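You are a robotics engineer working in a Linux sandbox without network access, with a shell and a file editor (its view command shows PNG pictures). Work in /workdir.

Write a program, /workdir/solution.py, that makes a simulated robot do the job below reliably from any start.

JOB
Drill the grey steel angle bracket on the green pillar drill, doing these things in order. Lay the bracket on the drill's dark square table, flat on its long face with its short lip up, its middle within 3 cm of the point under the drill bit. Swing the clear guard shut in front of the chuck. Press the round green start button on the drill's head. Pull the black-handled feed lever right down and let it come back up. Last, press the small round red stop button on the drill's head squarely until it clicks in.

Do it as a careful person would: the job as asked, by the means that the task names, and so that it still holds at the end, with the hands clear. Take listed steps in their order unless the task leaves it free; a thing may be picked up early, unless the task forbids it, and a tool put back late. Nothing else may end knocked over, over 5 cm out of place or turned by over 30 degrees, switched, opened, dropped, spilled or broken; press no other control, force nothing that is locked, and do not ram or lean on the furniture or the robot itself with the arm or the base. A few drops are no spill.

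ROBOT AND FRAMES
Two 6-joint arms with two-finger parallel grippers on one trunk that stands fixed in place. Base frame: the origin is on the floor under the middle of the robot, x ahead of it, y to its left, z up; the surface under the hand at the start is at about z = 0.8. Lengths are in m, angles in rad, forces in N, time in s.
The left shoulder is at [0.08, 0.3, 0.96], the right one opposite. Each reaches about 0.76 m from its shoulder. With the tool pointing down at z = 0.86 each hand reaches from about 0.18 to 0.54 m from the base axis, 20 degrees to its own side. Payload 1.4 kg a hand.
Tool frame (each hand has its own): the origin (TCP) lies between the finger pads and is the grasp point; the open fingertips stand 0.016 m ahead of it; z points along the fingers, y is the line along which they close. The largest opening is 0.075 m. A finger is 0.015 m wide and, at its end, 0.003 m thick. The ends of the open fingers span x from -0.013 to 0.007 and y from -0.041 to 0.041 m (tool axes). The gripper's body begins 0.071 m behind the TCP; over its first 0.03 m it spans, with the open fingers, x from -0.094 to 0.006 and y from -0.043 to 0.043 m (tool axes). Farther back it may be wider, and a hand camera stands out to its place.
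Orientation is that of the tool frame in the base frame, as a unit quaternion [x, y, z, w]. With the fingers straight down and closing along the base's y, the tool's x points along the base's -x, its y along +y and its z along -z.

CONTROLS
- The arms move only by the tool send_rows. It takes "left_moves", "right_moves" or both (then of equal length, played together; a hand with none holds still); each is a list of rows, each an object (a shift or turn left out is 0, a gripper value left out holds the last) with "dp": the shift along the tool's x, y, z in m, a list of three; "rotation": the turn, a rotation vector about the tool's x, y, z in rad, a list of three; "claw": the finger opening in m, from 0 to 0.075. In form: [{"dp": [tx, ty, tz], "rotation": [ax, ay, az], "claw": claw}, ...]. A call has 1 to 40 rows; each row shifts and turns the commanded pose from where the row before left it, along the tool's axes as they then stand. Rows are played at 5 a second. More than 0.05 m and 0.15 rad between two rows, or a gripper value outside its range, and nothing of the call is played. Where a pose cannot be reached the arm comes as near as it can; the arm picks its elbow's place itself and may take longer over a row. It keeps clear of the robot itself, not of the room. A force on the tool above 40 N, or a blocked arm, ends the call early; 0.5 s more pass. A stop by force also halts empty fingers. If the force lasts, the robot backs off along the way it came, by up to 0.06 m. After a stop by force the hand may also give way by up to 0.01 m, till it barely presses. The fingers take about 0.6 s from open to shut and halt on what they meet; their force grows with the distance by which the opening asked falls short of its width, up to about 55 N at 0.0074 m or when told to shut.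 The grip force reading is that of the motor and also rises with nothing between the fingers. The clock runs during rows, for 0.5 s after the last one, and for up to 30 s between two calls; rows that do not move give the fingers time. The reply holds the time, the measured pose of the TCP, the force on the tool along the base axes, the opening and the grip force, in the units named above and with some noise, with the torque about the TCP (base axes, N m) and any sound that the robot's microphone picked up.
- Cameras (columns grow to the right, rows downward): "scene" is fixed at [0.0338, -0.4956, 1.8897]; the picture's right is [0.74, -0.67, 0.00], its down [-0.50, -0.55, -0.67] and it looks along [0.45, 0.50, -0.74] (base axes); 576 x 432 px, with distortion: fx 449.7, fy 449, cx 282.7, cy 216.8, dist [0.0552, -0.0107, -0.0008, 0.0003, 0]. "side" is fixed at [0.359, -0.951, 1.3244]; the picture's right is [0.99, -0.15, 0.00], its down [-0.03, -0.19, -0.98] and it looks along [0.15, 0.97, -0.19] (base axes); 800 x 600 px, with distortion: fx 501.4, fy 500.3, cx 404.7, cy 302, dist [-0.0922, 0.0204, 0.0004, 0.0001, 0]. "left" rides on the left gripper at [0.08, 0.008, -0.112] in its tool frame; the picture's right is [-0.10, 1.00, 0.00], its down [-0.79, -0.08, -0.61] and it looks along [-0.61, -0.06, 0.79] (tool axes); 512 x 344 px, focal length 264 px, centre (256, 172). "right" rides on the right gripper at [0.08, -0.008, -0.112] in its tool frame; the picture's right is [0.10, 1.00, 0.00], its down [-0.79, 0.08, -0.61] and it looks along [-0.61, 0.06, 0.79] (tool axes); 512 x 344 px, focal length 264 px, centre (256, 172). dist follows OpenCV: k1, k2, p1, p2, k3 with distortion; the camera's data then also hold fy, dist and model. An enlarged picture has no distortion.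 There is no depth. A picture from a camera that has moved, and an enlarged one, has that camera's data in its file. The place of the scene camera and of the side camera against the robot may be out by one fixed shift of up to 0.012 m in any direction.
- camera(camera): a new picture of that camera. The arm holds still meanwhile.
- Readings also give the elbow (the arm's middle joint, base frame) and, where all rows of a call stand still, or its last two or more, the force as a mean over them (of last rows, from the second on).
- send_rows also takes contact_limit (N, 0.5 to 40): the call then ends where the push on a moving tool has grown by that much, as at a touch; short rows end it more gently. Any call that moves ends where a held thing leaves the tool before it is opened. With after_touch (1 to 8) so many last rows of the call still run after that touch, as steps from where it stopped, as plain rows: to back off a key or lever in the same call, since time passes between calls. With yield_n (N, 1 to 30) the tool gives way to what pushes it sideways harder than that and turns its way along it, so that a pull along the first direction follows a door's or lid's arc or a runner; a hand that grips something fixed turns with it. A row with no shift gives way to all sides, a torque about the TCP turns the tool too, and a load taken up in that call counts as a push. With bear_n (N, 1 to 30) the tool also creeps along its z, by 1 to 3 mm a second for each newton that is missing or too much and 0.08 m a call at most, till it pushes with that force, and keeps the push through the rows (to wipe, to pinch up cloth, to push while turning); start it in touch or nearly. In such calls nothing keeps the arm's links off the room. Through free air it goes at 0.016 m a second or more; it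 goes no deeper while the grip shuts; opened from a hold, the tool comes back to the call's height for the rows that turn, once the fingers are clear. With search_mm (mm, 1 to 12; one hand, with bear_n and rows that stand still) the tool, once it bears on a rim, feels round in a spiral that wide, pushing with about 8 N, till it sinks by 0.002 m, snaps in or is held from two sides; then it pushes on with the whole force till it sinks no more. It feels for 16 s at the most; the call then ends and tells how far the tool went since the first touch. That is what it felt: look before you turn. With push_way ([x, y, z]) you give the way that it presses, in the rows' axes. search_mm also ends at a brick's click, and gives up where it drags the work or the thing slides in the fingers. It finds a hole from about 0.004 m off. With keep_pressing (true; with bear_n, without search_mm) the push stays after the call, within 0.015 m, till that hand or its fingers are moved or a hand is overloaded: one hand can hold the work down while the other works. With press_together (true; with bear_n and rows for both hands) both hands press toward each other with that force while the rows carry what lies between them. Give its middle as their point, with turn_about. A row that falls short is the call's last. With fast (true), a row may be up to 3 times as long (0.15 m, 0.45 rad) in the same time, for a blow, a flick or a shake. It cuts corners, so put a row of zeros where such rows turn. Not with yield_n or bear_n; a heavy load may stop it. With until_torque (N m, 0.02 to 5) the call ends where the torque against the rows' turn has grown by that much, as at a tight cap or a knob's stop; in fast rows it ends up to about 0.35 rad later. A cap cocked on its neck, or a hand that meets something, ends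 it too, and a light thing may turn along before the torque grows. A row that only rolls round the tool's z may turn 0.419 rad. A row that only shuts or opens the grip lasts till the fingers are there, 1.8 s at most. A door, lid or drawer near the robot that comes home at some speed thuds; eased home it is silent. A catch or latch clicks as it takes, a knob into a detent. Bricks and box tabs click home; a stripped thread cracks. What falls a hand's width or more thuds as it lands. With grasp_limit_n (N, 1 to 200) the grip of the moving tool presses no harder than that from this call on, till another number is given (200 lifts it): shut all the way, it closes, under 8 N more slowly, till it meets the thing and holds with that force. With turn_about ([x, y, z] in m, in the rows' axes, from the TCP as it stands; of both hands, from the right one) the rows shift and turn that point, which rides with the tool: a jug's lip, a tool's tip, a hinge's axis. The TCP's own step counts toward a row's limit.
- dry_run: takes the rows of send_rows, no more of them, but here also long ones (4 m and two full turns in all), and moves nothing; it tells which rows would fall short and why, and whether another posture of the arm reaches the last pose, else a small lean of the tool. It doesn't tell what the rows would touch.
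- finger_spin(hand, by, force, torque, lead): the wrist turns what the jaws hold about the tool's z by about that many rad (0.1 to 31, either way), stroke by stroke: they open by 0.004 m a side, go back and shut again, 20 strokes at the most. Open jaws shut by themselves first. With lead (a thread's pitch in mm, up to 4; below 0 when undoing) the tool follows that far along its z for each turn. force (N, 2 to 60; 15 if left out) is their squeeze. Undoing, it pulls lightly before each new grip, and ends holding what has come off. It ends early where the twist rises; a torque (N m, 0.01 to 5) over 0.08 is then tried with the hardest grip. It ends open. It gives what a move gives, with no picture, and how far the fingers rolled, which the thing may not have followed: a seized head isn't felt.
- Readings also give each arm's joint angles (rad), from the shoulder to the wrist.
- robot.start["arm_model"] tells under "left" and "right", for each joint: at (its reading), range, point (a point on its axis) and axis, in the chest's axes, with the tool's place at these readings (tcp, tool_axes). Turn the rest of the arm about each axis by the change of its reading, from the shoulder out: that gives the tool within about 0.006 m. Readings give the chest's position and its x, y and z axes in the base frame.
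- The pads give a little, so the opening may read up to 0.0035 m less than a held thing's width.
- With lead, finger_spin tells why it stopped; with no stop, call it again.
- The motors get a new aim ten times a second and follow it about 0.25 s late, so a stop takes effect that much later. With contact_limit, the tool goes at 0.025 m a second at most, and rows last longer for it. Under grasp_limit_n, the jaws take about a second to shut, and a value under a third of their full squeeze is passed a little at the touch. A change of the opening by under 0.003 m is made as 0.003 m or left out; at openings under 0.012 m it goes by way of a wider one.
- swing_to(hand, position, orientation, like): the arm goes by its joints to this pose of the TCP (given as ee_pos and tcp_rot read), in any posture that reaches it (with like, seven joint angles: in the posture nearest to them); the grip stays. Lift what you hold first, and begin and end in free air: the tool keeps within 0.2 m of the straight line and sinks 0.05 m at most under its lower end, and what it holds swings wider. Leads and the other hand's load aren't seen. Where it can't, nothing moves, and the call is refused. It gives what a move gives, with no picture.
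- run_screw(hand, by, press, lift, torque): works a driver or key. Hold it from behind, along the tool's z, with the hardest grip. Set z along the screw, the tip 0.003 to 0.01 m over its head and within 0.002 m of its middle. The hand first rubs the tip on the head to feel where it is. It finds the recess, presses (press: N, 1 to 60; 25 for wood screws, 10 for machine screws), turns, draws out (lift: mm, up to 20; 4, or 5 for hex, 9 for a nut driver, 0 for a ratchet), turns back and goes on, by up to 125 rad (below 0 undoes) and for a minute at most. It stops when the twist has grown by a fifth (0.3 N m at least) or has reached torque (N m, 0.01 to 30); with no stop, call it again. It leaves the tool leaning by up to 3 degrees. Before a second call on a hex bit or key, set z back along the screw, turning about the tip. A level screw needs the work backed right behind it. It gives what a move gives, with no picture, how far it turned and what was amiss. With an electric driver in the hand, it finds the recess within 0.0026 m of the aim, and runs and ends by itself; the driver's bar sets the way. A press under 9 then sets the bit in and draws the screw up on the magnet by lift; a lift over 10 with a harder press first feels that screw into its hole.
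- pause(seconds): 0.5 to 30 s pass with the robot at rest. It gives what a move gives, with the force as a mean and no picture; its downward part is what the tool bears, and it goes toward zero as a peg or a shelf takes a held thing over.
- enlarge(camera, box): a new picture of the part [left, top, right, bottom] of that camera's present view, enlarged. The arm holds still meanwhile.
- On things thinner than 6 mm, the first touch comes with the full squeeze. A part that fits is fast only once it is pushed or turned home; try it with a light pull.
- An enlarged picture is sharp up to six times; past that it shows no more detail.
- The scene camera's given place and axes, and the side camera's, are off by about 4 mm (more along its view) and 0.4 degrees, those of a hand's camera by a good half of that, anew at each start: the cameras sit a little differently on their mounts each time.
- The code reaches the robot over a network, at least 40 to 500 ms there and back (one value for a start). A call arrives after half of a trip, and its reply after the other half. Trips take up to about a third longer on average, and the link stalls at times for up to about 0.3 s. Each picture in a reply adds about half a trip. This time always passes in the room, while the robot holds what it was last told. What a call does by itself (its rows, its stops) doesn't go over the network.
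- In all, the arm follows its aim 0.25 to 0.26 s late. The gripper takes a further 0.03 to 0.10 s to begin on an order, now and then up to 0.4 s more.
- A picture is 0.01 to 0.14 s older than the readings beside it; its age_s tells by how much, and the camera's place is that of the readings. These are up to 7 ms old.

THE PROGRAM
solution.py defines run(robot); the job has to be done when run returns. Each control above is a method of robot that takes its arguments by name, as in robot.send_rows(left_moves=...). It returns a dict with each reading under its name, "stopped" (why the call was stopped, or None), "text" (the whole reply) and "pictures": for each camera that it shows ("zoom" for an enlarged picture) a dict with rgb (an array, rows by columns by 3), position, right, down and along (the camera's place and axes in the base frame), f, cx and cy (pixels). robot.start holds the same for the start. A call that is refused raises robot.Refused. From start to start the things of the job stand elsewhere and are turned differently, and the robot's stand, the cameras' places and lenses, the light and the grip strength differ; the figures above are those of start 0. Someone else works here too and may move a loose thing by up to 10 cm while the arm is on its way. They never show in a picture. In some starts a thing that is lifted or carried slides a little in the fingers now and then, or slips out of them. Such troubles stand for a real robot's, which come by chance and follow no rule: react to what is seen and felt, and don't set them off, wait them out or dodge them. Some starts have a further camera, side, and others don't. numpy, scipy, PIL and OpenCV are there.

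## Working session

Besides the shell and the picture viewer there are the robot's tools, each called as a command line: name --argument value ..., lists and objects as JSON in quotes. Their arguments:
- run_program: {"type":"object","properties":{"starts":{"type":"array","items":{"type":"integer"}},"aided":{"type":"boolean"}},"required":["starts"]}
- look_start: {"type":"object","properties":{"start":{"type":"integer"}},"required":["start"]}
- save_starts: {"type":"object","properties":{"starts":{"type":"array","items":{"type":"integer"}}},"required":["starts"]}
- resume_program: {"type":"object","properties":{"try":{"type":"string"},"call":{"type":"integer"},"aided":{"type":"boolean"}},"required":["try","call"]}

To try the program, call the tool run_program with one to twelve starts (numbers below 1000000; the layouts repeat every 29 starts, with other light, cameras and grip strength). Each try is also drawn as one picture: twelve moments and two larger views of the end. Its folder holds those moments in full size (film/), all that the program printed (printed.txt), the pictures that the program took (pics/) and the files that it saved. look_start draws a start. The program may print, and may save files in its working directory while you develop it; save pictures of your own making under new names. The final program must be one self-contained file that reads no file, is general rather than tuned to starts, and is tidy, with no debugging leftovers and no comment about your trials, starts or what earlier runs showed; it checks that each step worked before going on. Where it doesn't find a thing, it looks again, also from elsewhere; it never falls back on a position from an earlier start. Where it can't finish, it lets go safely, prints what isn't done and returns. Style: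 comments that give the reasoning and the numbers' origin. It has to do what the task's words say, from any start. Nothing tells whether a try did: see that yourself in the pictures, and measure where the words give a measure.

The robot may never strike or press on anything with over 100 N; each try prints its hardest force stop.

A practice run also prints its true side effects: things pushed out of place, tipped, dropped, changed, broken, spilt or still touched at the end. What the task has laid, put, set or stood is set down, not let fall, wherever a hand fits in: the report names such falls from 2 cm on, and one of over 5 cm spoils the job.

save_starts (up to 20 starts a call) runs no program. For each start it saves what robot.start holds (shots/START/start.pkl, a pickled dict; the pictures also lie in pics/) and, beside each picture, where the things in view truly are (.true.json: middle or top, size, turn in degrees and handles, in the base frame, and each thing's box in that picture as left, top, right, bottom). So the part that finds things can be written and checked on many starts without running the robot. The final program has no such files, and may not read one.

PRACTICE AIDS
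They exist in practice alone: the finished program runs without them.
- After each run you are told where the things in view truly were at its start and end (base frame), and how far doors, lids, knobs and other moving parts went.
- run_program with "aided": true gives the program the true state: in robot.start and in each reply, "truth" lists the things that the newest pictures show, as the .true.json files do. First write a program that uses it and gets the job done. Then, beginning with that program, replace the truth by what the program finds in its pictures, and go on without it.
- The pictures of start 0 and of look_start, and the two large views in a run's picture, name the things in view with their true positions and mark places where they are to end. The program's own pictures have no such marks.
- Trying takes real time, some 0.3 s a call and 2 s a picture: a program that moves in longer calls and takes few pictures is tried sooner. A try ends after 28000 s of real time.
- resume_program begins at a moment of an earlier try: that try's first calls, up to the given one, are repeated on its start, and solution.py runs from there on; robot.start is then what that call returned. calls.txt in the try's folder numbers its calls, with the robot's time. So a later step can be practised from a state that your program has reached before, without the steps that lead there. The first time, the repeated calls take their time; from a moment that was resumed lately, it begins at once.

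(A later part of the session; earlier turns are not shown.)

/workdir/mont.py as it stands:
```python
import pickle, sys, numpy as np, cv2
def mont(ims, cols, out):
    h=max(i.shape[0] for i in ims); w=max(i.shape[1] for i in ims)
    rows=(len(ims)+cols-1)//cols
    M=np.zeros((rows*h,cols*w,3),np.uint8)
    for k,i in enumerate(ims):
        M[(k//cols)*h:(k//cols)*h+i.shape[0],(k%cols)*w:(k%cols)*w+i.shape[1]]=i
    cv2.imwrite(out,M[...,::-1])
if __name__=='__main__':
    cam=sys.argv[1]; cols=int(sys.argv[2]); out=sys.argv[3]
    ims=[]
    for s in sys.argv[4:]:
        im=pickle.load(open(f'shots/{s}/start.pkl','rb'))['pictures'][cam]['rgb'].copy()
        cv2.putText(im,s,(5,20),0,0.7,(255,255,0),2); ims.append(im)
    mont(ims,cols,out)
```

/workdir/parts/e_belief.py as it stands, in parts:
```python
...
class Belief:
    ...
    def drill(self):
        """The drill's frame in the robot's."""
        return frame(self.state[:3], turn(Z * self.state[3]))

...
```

```bash
cd /workdir && cat parts/g_job.py
```

```text
# ---------------------------------------------------------------- the job

JAWS = .036             # opening round the 8 mm lip: 14 mm of play a side
TIP = np.array([.004, 0, .016])     # the foremost spot of the shut fingers, in the tool's frame

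# The fence stands 30 mm behind the bit and the bracket is 25 mm from middle to side,
# so aiming 8 mm short of the bit leaves 13 mm to the fence and 22 mm to the task's limit.
GOALS = [flat(-.008, 0, 0, yaw) for yaw in (0, 180)]
# The hand's camera forbids fingers flatter than 50 degrees on the bench, and the drill's head
# forbids steeper ones under the bit. So the bracket is mostly set down at the table's front
# and taken anew, and where no arm reaches both it and the table, on the bench before that.
TABLE_STOPS = [flat(x, y, 0, yaw + half) for half in (0, 180) for yaw in (0, 20, -20, 40)
               for y in (0, -.035) for x in (-.058, -.068)]
BENCH_STOPS = [flat(x, y, BENCH_Z, yaw) for x, y in ((-.10, -.27), (-.17, -.23), (-.19, -.14), (-.19, 0))
               for yaw in (0, 30, -30, 180)]


def surface_at(x, y):
    """The levels at which a bracket could lie with its middle there."""
    levels = [high[2] for low, high, _ in (TABLE, FOOT) if low[0] < x < high[0] and low[1] < y < high[1]]
    return levels or [BENCH_Z]


def could_lie(pose):
    """On the drill itself the bracket is not sought behind the fence, among the column's grey parts."""
    return pose[2, 3] < BENCH_Z + .02 or pose[0, 3] < .03


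def grasp(bracket, end, pitch):
    """The tool's pose on the lip, from one end or the other, with its tips 2 mm above the flange."""
    axes = aim(end, pitch)
    return bracket @ frame((0, LIP_Y, .010 - (axes @ (.007, 0, .017))[2]), axes)


def hover(pose):
    """Where the hand stands before and after it works at a pose: off the lip's end and a bit higher."""
    return shifted(backed(pose, .055), .015 * Z)


def touching(point, axes):
    return frame(point - axes @ TIP, axes)


def pushed(start, spot, way):
    """The bracket's poses, 1 cm of the fingertip's way apart, as it is pushed at a spot (in its own axes)."""
    blocks = np.array([FOOT[:2], *CLAMPS])[:, :, :2]
    rim = [(x, y, 0) for x in (-.025, -.012, 0, .012, .025) for y in np.linspace(-.045, .045, 7)]

    def gap(pose):
        return box_distances(apply(pose, rim)[:, :2], blocks).min()

    lever = (spot - BRACKET_BALANCE) * (1, 1, 0)
    spin = np.cross(lever, way) / FRICTION_RADIUS ** 2
    twist = np.r_[spin, way] * .005 / length(way + np.cross(spin, lever))
    step = frame(BRACKET_BALANCE) @ nudge(twist) @ frame(-BRACKET_BALANCE)
    poses, least = [start], min(gap(start), 0) - 1e-4
    while len(poses) <= 14:
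        pose = poses[-1] @ step
        if gap(pose) < least:
            # Against the drill's foot it is shoved aside, unless it runs into it head on.
            out = max((X, -X, Y, -Y), key=lambda out: gap(shifted(pose, .005 * out)))
            pose = shifted(pose, (least - gap(pose)) * out)
            if out @ pose[:3, :3] @ way < -.5:
                break
        if pose[0, 3] < min(BENCH_FRONT + .05, start[0, 3]):
            break
        poses.append(pose)
    return poses[::2]


def astray(pose):
    """How far a bracket on the bench is from the good places, counting a wrong turn as up to 5 cm."""
    return min(length((pose - stop)[:2, 3]) for stop in BENCH_STOPS) + .05 * abs(np.sin(np.radians(yaw_of(pose) - 15)))


def looks_like_steel(view, pose, share=.8):
    """Whether a bracket's flange at this pose in the camera's axes is grey, and brighter than the ground round it.

    In log red the steel stands out from the bench by 0.9 and from the drill's table by 0.5.
    """
    flange, ground = (view.colours(spots[view.shows(spots)]) for spots in (apply(pose, FLANGE_SPOTS), apply(pose, GROUND_SPOTS)))
    return (len(flange) > 6 and len(ground) > 1 and is_grey(flange).mean() > share
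            and np.median(flange[:, 0]) - np.median(ground[:, 0]) > .25)


class Job:
    def __init__(self, robot):
        self.robot = robot
        self.belief = Belief(robot.start)
        self.arms = {hand: Arm(self, hand) for hand in HANDS}
        self.fixed_cameras = [camera for camera in ("scene", "side") if camera in robot.start["pictures"]]
        self.guard = 90             # degrees open, until it has been seen
        self.bracket_known = False
        self.gauged = set()         # hands whose camera has seen the drill
        self.known_holds = {}
        self.pressed = False        # whether the button pressed last was the green one
        self.started = False        # whether the green one was pressed at all

    def obstacles(self, but=None):
        """Boxes round everything near the drill but the thing that is to be touched."""
        things = {"guard": guard_boxes(self.guard), "lever": LEVER_BOXES, "buttons": BUTTON_BOXES}
        if self.bracket_known and not self.belief.holder:
            things["bracket"] = [box_round(apply(self.belief.bracket(), BRACKET_CORNERS), 0)]
        return np.array(FIXTURES + [box for name in things if name != but for box in things[name]])

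    def use(self, hand):
        for other in HANDS:
            if other != hand:
                self.arms[other].rest()
        return self.arms[hand]

    # -- looking

    def attempt(self, view, shape, where, least, prepare=None, loose=False):
        """Fit a shape on a copy of the belief; give the share of edges found and the copy, if that is enough."""
        trial = copy.deepcopy(self.belief)
        if prepare:
            prepare(trial)
        share = trial.fit(view, shape, where, loose)
        return (share, trial) if share >= least else (0, None)

    def adopt(self, *attempts):
        share, trial = max(attempts, key=lambda item: item[0], default=(0, None))
        self.belief = trial or self.belief
        return trial is not None

    def hand_view(self, hand):
        view = View(hand, self.robot.camera(camera=hand)["pictures"][hand])
        self.belief.note(hand, view.pose @ inverse(self.belief.mounts[hand]))
        for body in gripper_bodies(self.arms[hand].width):
            view.block(apply(inverse(self.belief.eye(view)) @ self.belief.tool(hand), body))
        return view

    def fixed_view(self, camera, point, radius):
        """An enlarged picture round a point, or None where the camera doesn't cover it."""
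        whole = View(camera, self.robot.start["pictures"][camera])
        point = apply(inverse(self.belief.eye(whole)), point)
        half = radius * whole.focal / point[2] * np.array([4 / 3, 1])
        size = np.array(whole.free.shape[::-1])
        if not whole.shows(point) or (2 * half >= size).any():
            return None
        corner = np.clip(whole.pixels(point) - half, 0, size - 2 * half)
        box = np.r_[corner, corner + 2 * half].astype(int).tolist()
        return View(camera, self.robot.enlarge(camera=camera, box=box)["pictures"]["zoom"])

    def gauge(self, view):
        """Correct the camera's pose by the drill. Chance finds a third of its edges, a true fit over half."""
        return self.adopt(self.attempt(view, DRILL, lambda belief: np.eye(4), .5))

    def viewpoint(self, arm, point, distances, pitches, wanted=.03):
        """The first of the easiest poses from which a point shows just ahead of the fingertips, and its ease."""
        balls, boxes = gripper_balls(arm.width), self.obstacles()
        best = 0, None
        for distance, pitch, swing in itertools.product(distances, pitches, (.5, 0, 1)):
            axes = aim(swing * arm.heading(point), pitch)
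            # The fingers leave free what lies within 30 degrees of the tool's axis, seen from the camera.
            eye = point - distance * axes @ about(Y, -20) @ Z
            pose = frame(eye - axes @ self.belief.mounts[arm.hand][:3, 3], axes)
            if not DRILL.hides(point[None], eye)[0]:
                best = max(best, (arm.ease([pose], balls, boxes, wanted), pose), key=lambda item: item[0])
            if best[0] == 1:
                break
        return best

    def look(self, hand, point, distances, pitches, wanted=.03):
        """Bring a hand's camera to bear on a point. Give the picture, or None where the arm can't."""
        ease, pose = self.viewpoint(self.arms[hand], np.array(point), distances, pitches, wanted)
        if pose is None:
            return None
        self.use(hand).travel(pose)
        view = self.hand_view(hand)
        if self.gauge(view):
            self.gauged.add(hand)
        return view

    def calibrate(self, hand):
        """Before an arm first works near anything, it looks at the drill's table from a safe way off."""
        for point in ((-.08, 0, .002), (-.10, .06, .002), (-.10, -.06, .002)):
            if hand not in self.gauged:
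                self.look(hand, point, (.36, .42, .31), (35, 45, 25, 55), wanted=.07)
        if hand not in self.gauged:
            raise Trouble("the %s hand's camera does not make out the drill" % hand)

    def find_drill(self):
        start = self.robot.start
        for hand, arm in self.arms.items():
            view = View(hand, start["pictures"][hand])
            self.adopt(self.attempt(view, fingers(arm.width), lambda belief: belief.tool(hand), .7))
        places = [flat(x, y, 0, yaw) for x in np.arange(-.2, .21, .1) for y in np.arange(-.4, .41, .1)
                  for yaw in range(-30, 31, 6)]

        def search(view):
            return self.adopt(*(self.attempt(view, DRILL, lambda belief: np.eye(4), .62, lambda b: b.put_drill(pose))
                                for pose in self.belief.scan(view, DRILL, places, .048, .008)[:5]))

        found = any(search(View(camera, start["pictures"][camera])) for camera in self.fixed_cameras)
        for arm in self.arms.values():
            # Straight up first: what stands on the bench round the hands is not known.
            arm.move(shifted(arm.pose, .12 * Z), step=.028)
            arm.rest()
        if not found and not any(search(View(camera, self.robot.camera(camera=camera)["pictures"][camera]))
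                                 for camera in self.fixed_cameras):
            raise Trouble("the drill is not to be seen")

    def bracket_attempt(self, view, pose):
        def prepare(belief):
            belief.put_bracket(pose, .008)
            if view.camera in HANDS:
                # The bracket tells better than the drill's edges how far the hand is from it.
                belief.loosen(Belief.SHIFT[view.camera], [.002] * 3)

        share, trial = self.attempt(view, BRACKET, Belief.bracket, .72, prepare, loose=True)
        if trial and could_lie(trial.bracket()) and looks_like_steel(view, inverse(trial.eye(view)) @ trial.bracket()):
            return share, trial
        return 0, None

    def spot_bracket(self, view):
        """Find the bracket in a picture: where it is thought to be, else wherever something grey shows."""
        def both_ways(pose):
            # Turned end for end it still fits up to 0.9 of its outline, so the two have to compete.
            return [self.bracket_attempt(view, pose @ flat(0, 0, 0, yaw)) for yaw in (0, 180)]

        if view is None:
            return False
        attempts = both_ways(self.lying()) if self.bracket_known else []
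        best = max((share for share, _ in attempts), default=0)
        if best < .88:
            eye = self.belief.eye(view)
            spots = np.array([(x, y, z + .008) for x in np.arange(BENCH_FRONT, .25, .03)
                              for y in np.arange(-.47, .3, .03) for z in surface_at(x, y)])
            seen = apply(inverse(eye), spots)
            spots = spots[view.shows(seen) & is_grey(view.colours(seen)) & ~DRILL.hides(spots, eye[:3, 3])]
            if best:
                # A middling fit may be that of a bracket a little way off.
                spots = spots[length(spots - self.lying()[:3, 3]) < .07]
            places = [flat(x, y, z - .008, yaw) for x, y, z in spots for yaw in range(0, 360, 12)]
            poses = self.belief.scan(view, BRACKET, list(filter(could_lie, places)), .016, .004)
            for pose in [pose for pose in poses[:200] if looks_like_steel(view, inverse(eye) @ pose, .6)][:5]:
                attempts += both_ways(pose)
        found = self.adopt(*attempts)
        self.bracket_known |= found
        return found

    def lying(self):
        """The bracket's pose, taken as flat on the nearest level."""
        pose = self.belief.bracket()
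        level = min((BENCH_Z, FOOT[1][2], 0), key=lambda z: abs(z - pose[2, 3]))
        return flat(*pose[:2, 3], level, yaw_of(pose))

    def find_bracket(self):
        """Look where the bracket was last, then with the fixed cameras, then from over each part of the bench."""
        def by_hand(spot):
            point = np.add(spot, .01 * Z)
            for hand in sorted(HANDS, key=lambda hand: (hand not in self.gauged, abs(self.arms[hand].heading(point)) > 50)):
                self.calibrate(hand)
                view = self.look(hand, point, (.36, .3, .44), (30, 20, 42, 52), wanted=.05)
                if view:
                    return self.spot_bracket(view)
            return False

        def by_fixed(camera):
            self.finish()
            view = self.fixed_view(camera, (0, -.15, -.06), .33)
            return view and self.gauge(view) and self.spot_bracket(view)

        spots = [(-.06, -.25, BENCH_Z), (-.19, -.25, BENCH_Z), (-.18, -.05, BENCH_Z), (-.05, 0, 0),
                 (.08, -.3, BENCH_Z), (-.15, -.38, BENCH_Z), (-.15, .2, BENCH_Z)]
        if not (self.bracket_known and by_hand(self.lying()[:3, 3])
                or any(by_fixed(camera) for camera in self.fixed_cameras) or any(by_hand(spot) for spot in spots)):
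            self.bracket_known = False
            raise Trouble("the bracket is not to be seen lying flat")

    def look_closely(self, hand):
        """A last look from just over the bracket. False if it is not where the plan has it."""
        before = self.lying()
        self.calibrate(hand)
        view = self.look(hand, before[:3, 3] + .02 * Z, (.21, .25, .3), (45, 35, 52, 25, 60), wanted=.025)
        if not self.spot_bracket(view):
            raise Trouble("the bracket is gone")
        return self.moved(before) < .02

    def moved(self, before):
        return length(apply(before, BRACKET_CORNERS) - apply(self.lying(), BRACKET_CORNERS)).max()

    def check_place(self, hand):
        """With the fingers just off the bracket, make sure that no one has moved it meanwhile."""
        view = self.hand_view(hand)
        seen = inverse(self.belief.eye(view)) @ self.belief.bracket()
        # The fingers may hide too much of its outline; then its colour has to do, if the flange's top shows at all.
        if not (self.adopt(self.attempt(view, BRACKET, Belief.bracket, .72))
                or inverse(seen)[2, 3] < .03 or looks_like_steel(view, seen)):
            raise Trouble("the bracket has been moved")

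    # -- the bracket
< truncated lines 296-446 >
...       self.belief.put_bracket(shifted(start, start[:3, 1] * ((arm.pose - taking)[:3, 3] @ start[:3, 1])), .003)
        self.belief.take_bracket(arm.hand)
        arm.creep(shifted(taking, .012 * Z), within=.005)
        if start[2, 3] < -.01:
            arm.move(hover(taking), step=.015)
            arm.travel(shifted(hover(planned), .01 * Z))
            self.check_grip(arm)
        setting = self.setting_pose(arm, target, planned)
        arm.creep(shifted(setting, .012 * Z), within=.003)
        if not self.holding(arm):
            raise Trouble("the bracket slipped out")
        self.set_down(arm, setting)

    def set_down(self, arm, pose):
        """Lower the bracket and let the surface take its weight before the fingers open."""
        arm.creep(shifted(pose, .001 * Z), within=.003)
        arm.move(shifted(pose, -.003 * Z), share=.3)
        arm.trim = np.zeros(6)
        arm.move(frame(arm.pose[:3, 3], pose[:3, :3]), share=0)
        arm.grip(JAWS)
        self.belief.put_bracket(self.lying(), .005)
        arm.move(hover(arm.pose), step=.012)

    def recover(self):
        """After a mishap: lay down what is still held, open the fingers and draw the hands up."""
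        for arm in self.arms.values():
            if arm.loaded and self.holding(arm):
                self.lay_aside(arm)
            elif not arm.resting:
                if arm.loaded:
                    x, y, z = self.belief.bracket()[:3, 3]
                    level = max([level for level in surface_at(x, y) if level < z + .01], default=BENCH_Z)
                    self.belief.put_bracket(flat(x, y, level, yaw_of(self.belief.bracket())), .01)
                arm.grip(np.clip(arm.width + .01, JAWS, .075))
                arm.trim = np.zeros(6)
                arm.move(hover(arm.pose), step=.012)
            arm.confirm_command()

    def lay_aside(self, arm):
        """Set a held bracket down on the surface under it, or else on a free stretch of bench."""
        now = self.belief.bracket()
        x, y, z = now[:3, 3]
        below = [flat(x, y, level, yaw_of(now)) for level in surface_at(x, y) if -.01 < z - level < .07]
        target = (below or BENCH_STOPS)[0]
        pose = self.setting_pose(arm, target, shifted(arm.pose, (target - now)[:3, 3]))
        if not below:
            arm.travel(hover(pose))
        self.set_down(arm, pose)

    def lay_bracket(self):
        fresh = False
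        for _ in range(12):
            try:
                if not fresh:
                    self.find_bracket()
                self.known_holds = {}
                start = self.lying()
                # Seen to 3 mm or so, a bracket within 2 cm is safely within the task's 3 cm.
                if start[2, 3] == 0 and length(start[:2, 3]) < .02:
                    if not fresh:
                        return
                    fresh = False
                    continue
                fresh = True
                ease, way, target = self.plan_carry(start)
                if way and (ease > .5 or start[2, 3] > BENCH_Z):
                    if self.look_closely(way[0]):
                        self.carry(way, target)
                else:
                    hand, slide, poses = self.plan_push(start)
                    if self.look_closely(hand):
                        self.push(hand, slide, poses)
                        fresh = False
            except Trouble as trouble:
                print("Trying again:", trouble)
                fresh = False
                self.recover()
        raise Trouble("the bracket could not be brought under the bit")

    # -- guard, buttons, lever

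    def easiest(self, choices, poses_for, opening, but):
        """Of choices (hand, manner), the first that is easy, or else the easiest, for all the poses of a step."""
        balls, boxes = gripper_balls(opening), self.obstacles(but)
        ease, hand, manner = max(((min(self.arms[hand].ease(poses_for(manner), balls, boxes), .6), hand, manner)
                                  for hand, manner in choices), key=lambda item: item[0])
        if ease <= 0:
            raise Trouble("no hand reaches the " + but)
        return hand, manner

    def see_guard(self, hand):
        """Measure the guard's angle by the yellow strip along its clear pane."""
        self.arms[hand].grip(.075)
        view = self.look(hand, (-.05, .05, .17), (.3, .35, .26), (70, 60, 80), wanted=.04)
        if view is None:
            raise Trouble("the guard cannot be looked at")
        to_camera = inverse(self.belief.eye(view))

        def yellow(opened, z):
            points = apply(to_camera, [on_guard(.07, along, z, opened) for along in np.linspace(.004, .102, 20)])
            return view.colours(points) @ (.5, .5, -1) * view.shows(points)

        # Yellow signs hang behind the drill, so only what is yellower than above and below it counts.
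        angles = np.arange(0, 101, 2)
        scores = [np.clip(yellow(a, .21) - np.maximum(yellow(a, .198), yellow(a, .222)), 0, .6).mean() for a in angles]
        if max(scores) > .15:
            self.guard = angles[np.argmax(scores)]
        return max(scores) > .15

    def shut_guard(self):
        def pushing(manner, opened, off=0):
            # Low on the pane, under its knob and 2 cm from its free edge. The hand turns with the pane:
            # fingers that pointed at the hinge would wedge it.
            swing, pitch = manner
            return touching(on_guard(.073 + off, .085, .122, opened), aim(-25 - swing * max(opened, 0) / 90, pitch))

        choices = [(hand, (swing, pitch)) for hand in HANDS[::-1] for swing in (35, 25) for pitch in (80, 86, 76)]
        hand, manner = self.easiest(choices, lambda m: [pushing(m, a) for a in (90, 45, 0, -6)], 0, "guard")
        self.calibrate(hand)
        arm = self.use(hand)
        self.see_guard(hand)
        arm.grip(0)
        arm.travel(pushing(manner, self.guard, .04))
        arm.creep(pushing(manner, self.guard, .01), within=.004)
        arm.heard = ""
        # The catch clicks as it takes; past the shut angle each step adds some 5 N.
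        for opened in [*np.arange(self.guard, 12, -13), 8, 4, 1, -2, -5, -8]:
            if "click" in arm.heard:
                break
            arm.move(pushing(manner, opened), step=.012)
            if arm.miss(pushing(manner, opened)) > .025:
                raise Trouble("the guard does not give way")
        self.guard = 0
        arm.move(backed(pushing(manner, 0, .03), .02))
        seen = self.see_guard(hand)
        if (self.guard > 10 and seen) or ("click" not in arm.heard and (self.guard > 2 or not seen)):
            raise Trouble("the guard has not latched")

    def patch(self, view, point):
        spots = apply(inverse(self.belief.eye(view)), point + [(0, y, z) for y in (-.003, 0, .003) for z in (-.003, 0, .003)])
        return np.median(view.colours(spots), axis=0) if view.shows(spots).mean() > .6 else None

    def see_panel(self, hand):
        """Look at the head. Give the green button's place, the red one's, and whether the lamp is lit."""
        self.calibrate(hand)
        self.arms[hand].grip(.075)
        for aside in (0, -.03, .03):
            view = self.look(hand, (-.079, aside, .31), (.24, .28, .32), (85, 75, 92), wanted=.04)
            colours = [self.patch(view, point) for point in (*BUTTONS, LAMP, LAMP + (.007, .022, 0))] if view else [None]
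            if all(colour is not None for colour in colours):
                greener = (colours[0] - colours[1]) @ (-1, 1, 0)
                if abs(greener) > .5:
                    return (*BUTTONS[::1 if greener > 0 else -1], (colours[2] - colours[3]).mean() > .5)
        raise Trouble("the drill's buttons are not to be made out")

    def switch(self, on):
        """Press the green or the red button, with shut fingers along its axis, unless the lamp shows it done."""
        def poses_for(axes):
            return [touching(button + depth * X, axes) for button in BUTTONS for depth in (-.04, .004)]

        choices = [(hand, aim(yaw, pitch, roll)) for yaw, pitch in ((0, 89), (5, 87), (-5, 87), (10, 85), (-10, 85))
                   for roll in (0, 90, -90) for hand in HANDS]
        hand, axes = self.easiest(choices, poses_for, 0, "buttons")
        green, red, lit = self.see_panel(hand)
        if lit == on and self.pressed == on:
            return
        arm, face = self.use(hand), touching(green if on else red, axes)
        arm.grip(0)
        arm.travel(shifted(face, -.035 * X))
        self.gauge(self.hand_view(hand))
        arm.creep(shifted(face, -.006 * X), within=.0012)
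        arm.heard = ""
        self.pressed, self.started = on, self.started or on
        # The button goes in by 4 mm. Aiming at a force rather than deeper keeps the tip from skidding.
        for force in (2, 5, 9, 14):
            arm.move(shifted(face, .004 * X), step=.004, force=force * X)
            if "click" in arm.heard:
                break
        arm.move(shifted(face, -.002 * X))
        arm.move(shifted(face, -.04 * X), step=.015)
        if self.see_panel(hand)[2] != on:
            raise Trouble("the lamp shows that the drill has not " + ("started" if on else "stopped"))

    def see_lever(self, hand):
        """Look at the lever. Give whether its black handle shows at rest, darker than what is beside it."""
        view = self.look(hand, on_lever(.12) + .02 * Y, (.32, .28, .36, .24), (90, 100, 80, 110), wanted=.04)
        if view is None:
            return False
        handle = np.array([on_lever(radius) for radius in np.linspace(.115, .18, 9)])
        on, beside = (apply(inverse(self.belief.eye(view)), handle - aside * Y) for aside in (0, .028))
        darker = (view.colours(beside) - view.colours(on)).mean(1)[view.shows(on) & view.shows(beside)]
        return len(darker) > 1 and np.median(darker) > .4

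    def pull_lever(self):
        def holding(pitches, pulled):
            # At a yaw of 10 degrees the pads lie flat on the outward leaning handle all the way.
            # The wrist goes along with the lever's turn as far as it can; for the rest the handle turns in the pads.
            # It is held near its end: farther in, the fingertips would catch on the belt cover.
            return frame(on_lever(.177, pulled), aim(10, np.interp(pulled, (0, LEVER_ON_WORK), pitches)))

        def lead(pulled, force):
            """Aim at an angle with a pull along the arc. Give the angle reached, or None if the handle got away."""
            way = on_lever(1, pulled + 1) - on_lever(1, pulled)
            try:
                # The pads hold 0.75 of the squeeze. More squeeze than is needed keeps the handle from turning
                # in them, which stops mattering at the bottom.
                arm.move(holding(pitches, pulled), .03, force=force * way / length(way), settle=False,
                         grasp_limit_n=45 if pulled > LEVER_ON_WORK else max(14, 3 * force))
            except Trouble as trouble:
                # A soft arm that sticks under this pull counts as blocked; it can go on from where it is.
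                if "blocked" not in str(trouble):
                    return None
            x, _, z = arm.pose[:3, 3] - LEVER_HUB
            return LEVER_REST - np.degrees(np.arctan2(z, -x)) if in_hand() else None

        def in_hand():
            return .024 < arm.width < .035      # the handle reads about 30 mm

        choices = [(hand, (top, bottom)) for hand in HANDS for bottom in (112, 104) for top in (92, 100, 108, 116)]
        hand, pitches = self.easiest(choices, lambda p: [holding(p, a) for a in range(0, 91, 30)], .055, "lever")
        self.calibrate(hand)
        arm = self.use(hand)
        arm.grip(.075)
        self.see_lever(hand)
        arm.travel(backed(holding(pitches, 0), .075))
        self.gauge(self.hand_view(hand))
        arm.grip(.055)
        arm.creep(holding(pitches, 0))
        arm.grip(0, limit=14)
        arm.trim = np.zeros(6)
        # Each step aims 5 degrees ahead, and what it falls short adds to the pull. The lever is right down
        # when it gives no more under a growing pull, near the angle at which the bit meets the flange.
        pulled, force, stalled = 0, 2, 0
        while stalled < 3 and in_hand() and force < 18 and pulled < LEVER_STOP:
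            reached = lead(pulled + 5, force)
            if reached is None:
                break
            force += .35 * (pulled + 5 - reached)
            stalled = stalled + 1 if reached > LEVER_ON_WORK - 3 and reached - pulled < 2.5 else 0
            pulled = reached
        # Let the spring lift the lever, with the hand going along so that it doesn't fly up.
        # By as much as the handle has crept in the pads, it is at rest sooner.
        for back in np.linspace(pulled, 2 + max(pulled - LEVER_ON_WORK, 0), 11)[1:]:
            if in_hand():
                lead(back, 1 + back / 40)
        arm.grip(.075)
        arm.move(backed(arm.pose, .08), step=.015)
        arm.confirm_command()
        if not stalled and pulled < LEVER_STOP:
            raise Trouble("the lever did not come right down")
        if not self.see_lever(hand):
            raise Trouble("the lever is not seen to be up again")

    def repeat(self, step):
        for left in (2, 1, 0):
            try:
                return step()
            except Trouble as trouble:
                if not left:
                    raise
                print("Trying again:", trouble)
                self.recover()

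    def finish(self):
        for arm in self.arms.values():
            arm.rest()

    def leave_safe(self):
        """When the job can't be finished: let go, stop the drill if it was started, and draw back."""
        steps = [("let go", self.recover)]
        steps += [("stop the drill", lambda: self.repeat(lambda: self.switch(False)))] if self.started else []
        for name, step in steps + [("take the hands away", self.finish)]:
            try:
                step()
            except (Trouble, self.robot.Refused) as trouble:
                print("Could not %s: %s" % (name, trouble))


def run(robot):
    job = Job(robot)
    steps = [("find the drill", job.find_drill),
             ("lay the bracket under the bit", job.lay_bracket),
             ("shut the guard", lambda: job.repeat(job.shut_guard)),
             ("start the drill", lambda: job.repeat(lambda: job.switch(True))),
             ("pull the feed lever", lambda: job.repeat(job.pull_lever)),
             ("stop the drill", lambda: job.repeat(lambda: job.switch(False))),
             ("take the hands away", lambda: job.repeat(job.finish))]
    for done, (_, step) in enumerate(steps):
        try:
            step()
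        except (Trouble, robot.Refused) as trouble:
            print("Giving up:", trouble)
            print("Not done:", "; ".join(name for name, _ in steps[done:]))
            job.leave_safe()
            return
    print("The bracket is drilled and the drill is stopped.")
```

```bash
cd /workdir && sed -n 294,450p parts/g_job.py
```

```text
    # -- the bracket

    def holds(self, bracket):
        """The ease of each way (hand, end, pitch) in which the lip of a bracket lying there can be held."""
        key = bracket.round(4).tobytes()
        if key not in self.known_holds:
            balls, boxes = gripper_balls(JAWS), self.obstacles(but="bracket")
            ways = self.known_holds[key] = {}
            for way in itertools.product(HANDS, (0, 180), (46, 50, 38, 25, 10, 58, 66, 74, 82)):
                pose = grasp(bracket, *way[1:])
                ease = self.arms[way[0]].ease([pose, hover(pose), shifted(pose, .012 * Z)], balls, boxes)
                if ease > .25:
                    ways[way] = ease
        return self.known_holds[key]

    def best_carry(self, start, stops, legs):
        """The easiest (ease, way, target) that begins a passage to a goal by way of stops, in that many legs."""
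        best = 0, None, None
        here = self.holds(start)
        for target in stops[legs - 1] if here else ():
            there = self.holds(target)
            ease, way = max(((min(here[way], there[way]), way) for way in here if way in there),
                            key=lambda item: item[0], default=(0, None))
            if ease > best[0] and legs > 1:
                ease = min(ease, max(self.best_carry(target, stops, fewer)[0] for fewer in range(1, legs)))
            if ease > best[0]:
                best = ease, way, target
            if best[0] == 1:
                break
        return best

    def plan_carry(self, start):
        """The next carry toward the goal. Each further leg has to be paid for with more ease."""
        stops = [GOALS, TABLE_STOPS, BENCH_STOPS]
        best = 0, None, None
        for legs in (1, 2) if start[2, 3] > -.01 else (1, 2, 3):
            ease, way, target = self.best_carry(start, stops, legs)
            if ease > best[0]:
                best = ease, way, target
            if best[0] > .5:
                break
        return best

    def push_poses(self, spot, normal, slide):
        """A hand and its poses that push the bracket through the poses of a slide; None if there are none.

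        Pressing on top and dragging would only skid, so the tip goes down beside a face. Behind a
        far face, the slanting finger bears on its upper edge, which holds as well.
        """
        balls, boxes = gripper_balls(0), self.obstacles(but="bracket")
        balls[:, 2] = np.minimum(balls[:, 2], .007)     # the very tip is to touch the bench
        path = [apply(slide[0], spot - .009 * normal)] + [apply(pose, spot - .004 * normal) for pose in slide[1:]]
        lip = np.array([BRACKET.boxes[1][:2]])
        for least, pitch, roll, (hand, arm) in itertools.product(
                (.5, 0), (44, 36, 50, 56, 61), (0, 45, -45, 90, -90), self.arms.items()):
            axes = aim(arm.heading(path[0]), pitch, roll)
            ends = [touching(point + .002 * Z, axes) for point in (path[0], path[-1], path[0] + .02 * Z)]
            if arm.ease(ends, balls, boxes, wanted=.004) > least:
                off_lip = box_distances(apply(inverse(slide[0]) @ ends[0], balls[:, :3]), lip) - balls[:, 3]
                if off_lip.min() > .003:
                    return hand, [touching(point + .002 * Z, axes) for point in path]
        return None

    def plan_push(self, start):
        """The first of a short series of pushes after which the bracket is easy to pick up (best-first search)."""
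        def pushes_from(pose, done):
            for spot, normal in PUSH_SPOTS:
                slide = pushed(pose, spot, normal)
                if len(slide) > 2 and self.push_poses(spot, normal, slide[:3]):
                    # One more push has to gain 2 cm to be worth while.
                    yield from ((astray(slide[count - 1]) + .02 * len(done), done, spot, normal, slide[:count])
                                for count in range(3, len(slide) + 1))

        waiting, seen, nearest = list(pushes_from(start, [])), set(), (astray(start), None)
        while waiting and len(seen) < 40:
            waiting.sort(key=lambda item: -item[0])
            _, done, spot, normal, slide = waiting.pop()
            cell = (*np.round(slide[-1][:2, 3] / .012), round(yaw_of(slide[-1]) / 10))
            plan = cell not in seen and self.push_poses(spot, normal, slide)
            if plan:
                seen.add(cell)
                series = done + [(plan[0], slide, plan[1])]
                # A push falls short by a centimetre at times, so the bracket has to be easy to take there too.
                if all(self.plan_carry(pose)[0] > .5 for pose in slide[-2:]):
                    return series[0]
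                nearest = min(nearest, (astray(slide[-1]), series[0]), key=lambda item: item[0])
                waiting += pushes_from(slide[-1], series)
        if nearest[1] is None:
            raise Trouble("the bracket lies where no hand can take or push it")
        return nearest[1]

    def push(self, hand, slide, poses):
        arm = self.use(hand)
        arm.travel(hover(shifted(poses[0], .02 * Z)))
        self.check_place(hand)
        poses = [shifted(pose, (self.lying() - slide[0])[:3, 3]) for pose in poses]
        arm.grip(0)
        arm.creep(shifted(poses[0], .035 * Z), within=.004)
        arm.creep(shifted(poses[0], .014 * Z), within=.003)
        arm.trim = np.zeros(6)
        # 3.5 N keeps the tip down at the 8 mm face. The arm gives about 1 mm to 0.12 N,
        # so what it falls short is made up by force; the bracket slides at 2 or 3 N.
        force = -3.5 * Z
        for pose in poses + poses[-1:]:
            arm.move(pose, step=.012, force=force)
            force = np.clip(force + 120 * (pose - arm.pose)[:3, 3] * (1, 1, 0), -5, 5)
        self.belief.put_bracket(slide[-1], .008)
        # First a little way back, so as not to lift the bracket's edge.
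        clear = shifted(frame(arm.pose[:3, 3], poses[-1][:3, :3]), .3 * (poses[-2] - poses[-1])[:3, 3])
        arm.move(clear, step=.015)
        arm.move(shifted(clear, .04 * Z), step=.015)
        arm.grip(.075)

    def check_grip(self, arm):
        """See how the bracket sits in the fingers now, and where the hand is under its weight."""
        view = self.hand_view(arm.hand)
        self.belief.loosen(Belief.BRACKET, [.06, .02, .06, .003, .001, .003])
        self.adopt(self.attempt(view, BRACKET, Belief.bracket, .65))
        view.block(apply(inverse(self.belief.eye(view)) @ self.belief.bracket(), BRACKET_CORNERS[BRACKET_CORNERS[:, 2] < .01]))
        view.maps.clear()
        self.gauge(view)

    def setting_pose(self, arm, target, planned):
        """The tool's pose that lays the bracket on a target, levelled as far as the arm can."""
        held = inverse(arm.pose) @ self.belief.bracket()
        balls, boxes = gripper_balls(JAWS), self.obstacles(but="bracket")
        for share in (1, .5, 0):
            axes = blend(planned, target @ inverse(held), share)[:3, :3]
            bracket = frame(axes=axes) @ held
            lowest = apply(bracket, BRACKET_CORNERS)[:, 2].min()
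            pose = frame(target[:3, 3] - (*bracket[:2, 3], lowest), axes)
            if arm.ease([pose], balls, boxes) > 0:
                break
        return pose

    def holding(self, arm):
        """The 8 mm lip reads 4.5 to 8 mm, as the pads give."""
        return .004 < arm.width < .012

    def carry(self, way, target):
        arm = self.use(way[0])
        arm.travel(hover(grasp(self.lying(), *way[1:])))
        self.check_place(arm.hand)
        start = self.lying()
        taking, planned = grasp(start, *way[1:]), grasp(target, *way[1:])
        arm.grip(JAWS)
        arm.creep(taking)
        arm.grip(0)
        if not self.holding(arm):
            raise Trouble("the fingers missed the lip")
        # The closing fingers centre the lip.
        self.belief.put_bracket(shifted(start, start[:3, 1] * ((arm.pose - taking)[:3, 3] @ start[:3, 1])), .003)
        self.belief.take_bracket(arm.hand)
        arm.creep(shifted(taking, .012 * Z), within=.005)
        if start[2, 3] < -.01:
            arm.move(hover(taking), step=.015)
```

```bash
cd /workdir && cat harness.py lib.py rs.py lg.sh t2.py
```

```text
"development only: logs every call, and every fit against the truth"
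import sys; sys.path.insert(0,'/workdir')
import lib, pickle, numpy as np, time, traceback
from lib import *
class Proxy:
    def __init__(s,robot,replay=None):
        s.r=robot; s.start=replay[0][2] if replay else robot.start; s.Refused=getattr(robot,'Refused',KeyError); s.log=[('start',{},s.start)]; s.T={}; s.take(s.start); s.replay=replay; s.t=0; s.cmd={h:read_pose(s.start,h) for h in HANDS}
    def take(s,o):
        for t in o.get('truth',[]) or []: s.T[t['name']]=t
        s.t=o.get('time',getattr(s,'t',0))
    def __getattr__(s,n):
        def f(**k):
            if s.replay and len(s.log)<len(s.replay):
                assert s.replay[len(s.log)][0]==n,(len(s.log),n); o=s.replay[len(s.log)][2]
            else: o=getattr(s.r,n)(**k)
            rep=s.replay and len(s.log)<len(s.replay)
            if rep: k=s.replay[len(s.log)][1]
            for h in HANDS:
                for r in k.get(h+'_moves',[]): s.cmd[h]=s.cmd[h]@frame(r.get('dp',(0,0,0)),turn(r.get('rotation',(0,0,0))))
                if o.get('stopped') and (h+'_moves' in k): s.cmd[h]=read_pose(o,h)
                if rep and h+'_moves' in k: S['job'].arms[h].command=s.cmd[h]
            s.log.append((n,k,o)); s.take(o)
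            ex=[l for l in o['text'].split('\n') if l.startswith(('heard','stopped')) or 'out of reach' in l or 'itself' in l]
            if ex: out('   !',len(s.log)-1,[e[:110] for e in ex])
            return o
        return f
LOG=[]; DATA=[]
def out(*a): LOG.append(' '.join(str(x) for x in a))
def P(T): return '(%.3f %.3f %.3f y%.0f)'%(*T[:3,3],yaw_of(T))
S={}
def instrument(px,pics):
    def wrap(cls,name,after=None,before=None):
        f=getattr(cls,name)
        def g(self,*a,**k):
            if cls is Job: S['job']=self
            if before: before(self,*a,**k)
            r=f(self,*a,**k)
            if after: after(self,r,*a,**k)
            return r
        setattr(cls,name,g)
    def tb():
        B=px.T.get('engine bracket'); D=px.T.get('drill table')
        return '' if not B or not D else 'true (%.3f %.3f %.3f y%.0f t%s)'%(*(np.array(B['centre'])-D['top']-[0,0,.015]),B['yaw']-90,B['tilt'])
    def now(n): return px.T.get(n,{}).get('now')
    def head(n,fmt=lambda *a,**k:''): return lambda s,*a,**k: out('#%d t%.0f %s'%(len(px.log)-1,px.t,n),fmt(*a,**k))
    ft=Belief.fit
    def fit(b,view,shape,where,loose=False):
        T0=b.tool(view.camera) if view.camera in HANDS else None
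        q=ft(b,view,shape,where,loose); S['q']=q; S['d']=twist_of(inverse(T0)@b.tool(view.camera)) if T0 is not None else np.zeros(6)
        if shape is BRACKET: S.setdefault('bq',[]).append(round(float(q),2))
        return q
    Belief.fit=fit
    def shot(j,v,tag):
        if v is None: return
        im=draw(j.belief,v,[(DRILL,np.eye(4))]+([(BRACKET,j.belief.bracket())] if j.bracket_known else [])); im=cv2.resize(im,(512,344))
        if v.camera in HANDS: im=np.ascontiguousarray(im[::-1,::-1])
        cv2.putText(im,'%d %s %s'%(len(px.log)-1,v.camera,tag),(5,18),0,.6,(255,255,0),2); pics[len(px.log)-1]=im
    def ag(j,r,v): out('   gauge #%d'%(len(px.log)-1),v.camera,'q%.2f'%S['q'],np.degrees(S['d'][:3]).round(1),(S['d'][3:]*1000).round()); shot(j,v,'q%.2f'%S['q'])
    wrap(Job,'gauge',ag)
    def asb(j,r,v): out('   spot',r,sorted(S.pop('bq',[]))[::-1][:3],P(j.belief.bracket()),tb()); shot(j,v,str(r))
    def dump(j,v):
        if v is not None:
            B=px.T.get('engine bracket'); D=px.T.get('drill table')
            DATA.append(dict(call=len(px.log)-1,belief=copy.deepcopy(j.belief).__dict__,known=j.bracket_known,camera=v.camera,picture=list(px.log[-1][2]['pictures'].values())[0],free=v.free.copy(),
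                true=B and D and (np.array(B['centre'])-D['top']-[0,0,.015],B['yaw']-90,B['tilt'])))
    wrap(Job,'spot_bracket',asb,before=dump)
    wrap(Job,'check_grip',lambda j,r,a: out('   grip',S.pop('bq',''),P(j.belief.bracket()),np.degrees(twist_of(j.belief.bracket())[:3]).round(1),'moved',np.degrees(j.belief.state[4:7]).round(1),(j.belief.state[7:10]*1000).round(),tb()))
    wrap(Job,'carry',before=head('carry',lambda w,t:'%s %s'%(w,P(t))))
    wrap(Job,'push',before=head('push',lambda h,sl,ps:'%s at %s %dcm to %s p%.0f r%.0f'%(h,apply(inverse(sl[0])@ps[0],TIP)[:2].round(3),len(sl)-1,P(sl[-1]),np.degrees(np.arccos(-ps[0][2,2])),np.degrees(np.arctan2(ps[0][2,1],-ps[0][2,0])))))
    wrap(Job,'see_guard',lambda j,r,h: out('   guard',r,j.guard,'true',now('chuck guard')))
    wrap(Job,'see_lever',lambda j,r,h: out('   lever up',r,now('drill feed lever')))
    wrap(Job,'see_panel',lambda j,r,h: out('   panel',h,r[2]))
    def acp(j,r,h): out('   place',S.pop('bq',''),P(j.belief.bracket()),tb())
    wrap(Job,'check_place',acp); wrap(Job,'find_drill')
    for n in ('find_bracket','set_down','shut_guard','switch','pull_lever','recover','finish'): wrap(Job,n,before=head(n))
    def ac(a,r,goal,**k): a.miss(goal)>.003 and out('   creep',a.hand[0],'#%d'%(len(px.log)-1),((a.pose-goal)[:3,3]*1000).round(1),np.degrees(twist_of(inverse(goal)@a.pose)[:3]).round(1),'trim',np.degrees(a.trim).round(1))
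    wrap(Arm,'creep',ac)
    def am(a,r,pose,step=0,**k):
        if 'grasp_limit_n' in k: LOG[-1]+=('' if LOG[-1].startswith('    lev') else '') ; (LOG[-1].startswith('    lev') or out('    lev')); LOG[-1]+=' %.0f/%.0f:%.0f'%(LEVER_REST-np.degrees(np.arctan2(a.pose[2,3]-.3,.02-a.pose[0,3])),now('drill feed lever') or 0,length(k['force']))
        elif 'force' in k and k['force'][2]<0: (LOG[-1].startswith('    lag') or out('    lag')); LOG[-1]+=' %d,%d,%d'%tuple(((a.pose-pose)[:3,3]*1000).round())
        elif 'force' in k: out('      push',a.hand[0],np.round(k['force'],1),((a.pose-pose)[:3,3]*1000).round(1),np.degrees(twist_of(inverse(pose)@a.pose)[:3]).round(1),'F',px.log[-1][2][a.hand+'_force'])
    wrap(Arm,'move',am)
def run(robot,replay=None):
    px=Proxy(robot,replay); pics={}; instrument(px,pics); t0=time.process_time()
    lib.print=lambda *a: (out('PRINT',*a),print(*a))
    try: lib.run(px)
    except Exception: tb=[l for l in traceback.format_exc().split('\n') if l.startswith('  File') and 'harness' not in l]; tb=[l.split('/')[-1] for l in tb]+[traceback.format_exc().split('\n')[-2][:200]]; out(*tb); print(tb[-3:])
    out('calls',len(px.log),'t',px.t,'cpu %.0f'%(time.process_time()-t0)); print(LOG[-1])
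    if robot is None: return pics
    pickle.dump(DATA,open('spots.pkl','wb'))
    open('dev.txt','w').write('\n'.join(LOG)+'\n'); pickle.dump(px.log,open('calls.pkl','wb')); pickle.dump({k:cv2.imencode('.jpg',v)[1] for k,v in pics.items()},open('shots.pkl','wb'))

def resume(runname,n):
    return lambda robot: run(robot,pickle.load(open(f'/workdir/runs/{runname}/calls.pkl','rb'))[:n+1])
import pickle,sys,glob,json,time
for f in sorted(glob.glob('/workdir/parts/[a-y]_*.py')): exec(compile(open(f).read(),f,'exec'))
from mont import mont
np.set_printoptions(precision=4,suppress=True,linewidth=170)
def truth(s):
    T={}
    for f in glob.glob(f'/workdir/shots/{s}/pics/*.true.json'):
        for t in json.load(open(f))['things']: T[t['name']]=t
    return T
def start(s): return pickle.load(open(f'/workdir/shots/{s}/start.pkl','rb'))
def draw(b,view,things,z=1,gamma=.7):
    im=cv2.resize((255*(view.rgb/255.)**gamma*(.75+.25*view.free[...,None])).astype(np.uint8),None,fx=z,fy=z,interpolation=cv2.INTER_CUBIC)
    for sh,pose in things:
        P=inverse(b.eye(view))@pose; pts=apply(P,sh.edges(inverse(P)[:3,3],5/view.focal)[0])
        for u in view.pixels(pts[view.shows(pts)]): cv2.circle(im,tuple(np.round((u+.5)*z-.5).astype(int)),1,(255,0,255) if sh is DRILL else (255,255,0),-1 )
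    return im
import sys,glob,re
# compact digest of a batch of runs
for d in sorted(glob.glob('runs/%s_start*'%sys.argv[1])):
    L=open(d+'/dev.txt').read().split('\n'); print('==',d[5:])
    for l in L:
        l=re.sub(r'(?<![\d])0\.',".",l); l=re.sub(' +',' ',l)
        m=re.search(r'gauge #\d+ \w+ q([\d.]+)',l)
        if m and (float(m.group(1))>.62 or 'all' not in sys.argv): continue
        if re.search(r'heard: click|panel|lever up True|switch|finish|pull_lever|set_down|find_bracket|shut_guard|guard True (90|0) |push . \[2\. \. \.\]|PRINT The br',l): continue
        if l.startswith(' lev '): w=l.split(); l=' lev '+' '.join(w[10:-10:2]+w[-13:-9:2]+w[-1:])
        if l: print(l[:170])
#!/bin/sh
r=$(echo $1 | sed 's/_/_start/')
sed 's/-0\./-./g; s/ 0\./ ./g; s/\[0\./[./g; s/(0\./(./g; s/  */ /g' runs/$r/dev.txt | cut -c1-${2:-200}
from lib import *
import lib
class R: pass
def job(s):
    r=R(); r.start=start(s); j=Job(r); T=truth(s); D=np.array(T['drill table']['top']); j.belief.put_drill(frame(D-j.belief.state[:3])); j.known_holds={}
    B=T.get('engine bracket') or truth(s+29)['engine bracket']; return j,flat(*(np.array(B['centre'])-D-[0,0,.015]).round(4),B['yaw']-90)
def P(T): return ('(%.3f %.3f %d)'%(*T[:2,3],round(yaw_of(T)))).replace('0.','.')
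def sim(a):
    s,d=a; j,B=job(s); B=shifted(B,(d[0],d[1],0))@flat(0,0,0,d[2]); t0=time.time(); o=P(B); n=0
    for k in range(9):
        e,w,t=j.plan_carry(B)
        if w and (e>.5 or B[2,3]>BENCH_Z+.001):
            o+=' %s%d/%d %.1f'%(w[0][0],w[1],w[2],e)+'BTG'[int(t[2,3]==0)+any(t is g for g in GOALS)]; B=t
            if any(t is g for g in GOALS): break
        else:
            try: h,sl,ps=j.plan_push(B)
            except Trouble: o+=' FAIL'; break
            n+=1; B=sl[-1]; o+=' PUSH%s %d,%d %dcm p%d r%d %s'%(h[0],*(apply(inverse(sl[0])@ps[0],TIP)[:2]*1000),len(sl)-1,np.degrees(np.arccos(-ps[0][2,2])).round(),np.degrees(np.arctan2(ps[0][2,1],-ps[0][2,0])).round(),P(B))
    else: o+=' STUCK'
    return s,n,o,time.time()-t0
if __name__=='__main__':
    import multiprocessing as mp
    for s,n,o,t in mp.Pool().map(sim,[(s,(0,0,0)) for s in range(29)]):
        if n or "FAIL" in o: print(s,o,'%.0fs'%t)
```

```bash
cd /workdir && cat > parts/0_doc.txt <<'EOF'
"""Drill the angle bracket on the pillar drill.

The program carries a model of the drill and of the bracket and fits their edges in its pictures.
That tells where the things stand, and also where the hands truly are. It then lays the bracket
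under the bit, shuts the guard, starts the drill, pulls the feed lever and stops the drill,
and checks each step by sight, sound or feel before it goes on.
"""
EOF
cat > build.sh <<'EOF'
#!/bin/sh
cd /workdir
if [ "$1" = dev ]; then printf "import sys; sys.path.insert(0,'/workdir')\nfrom harness import run\n" > solution.py
else cat parts/0_doc.txt parts/[a-g]_*.py > solution.py; python3 -c "import solution" && wc -l solution.py; fi
EOF
chmod +x build.sh && ./build.sh && mkdir -p keep && cp solution.py keep/v1.py
```

```text
1533 solution.py
```

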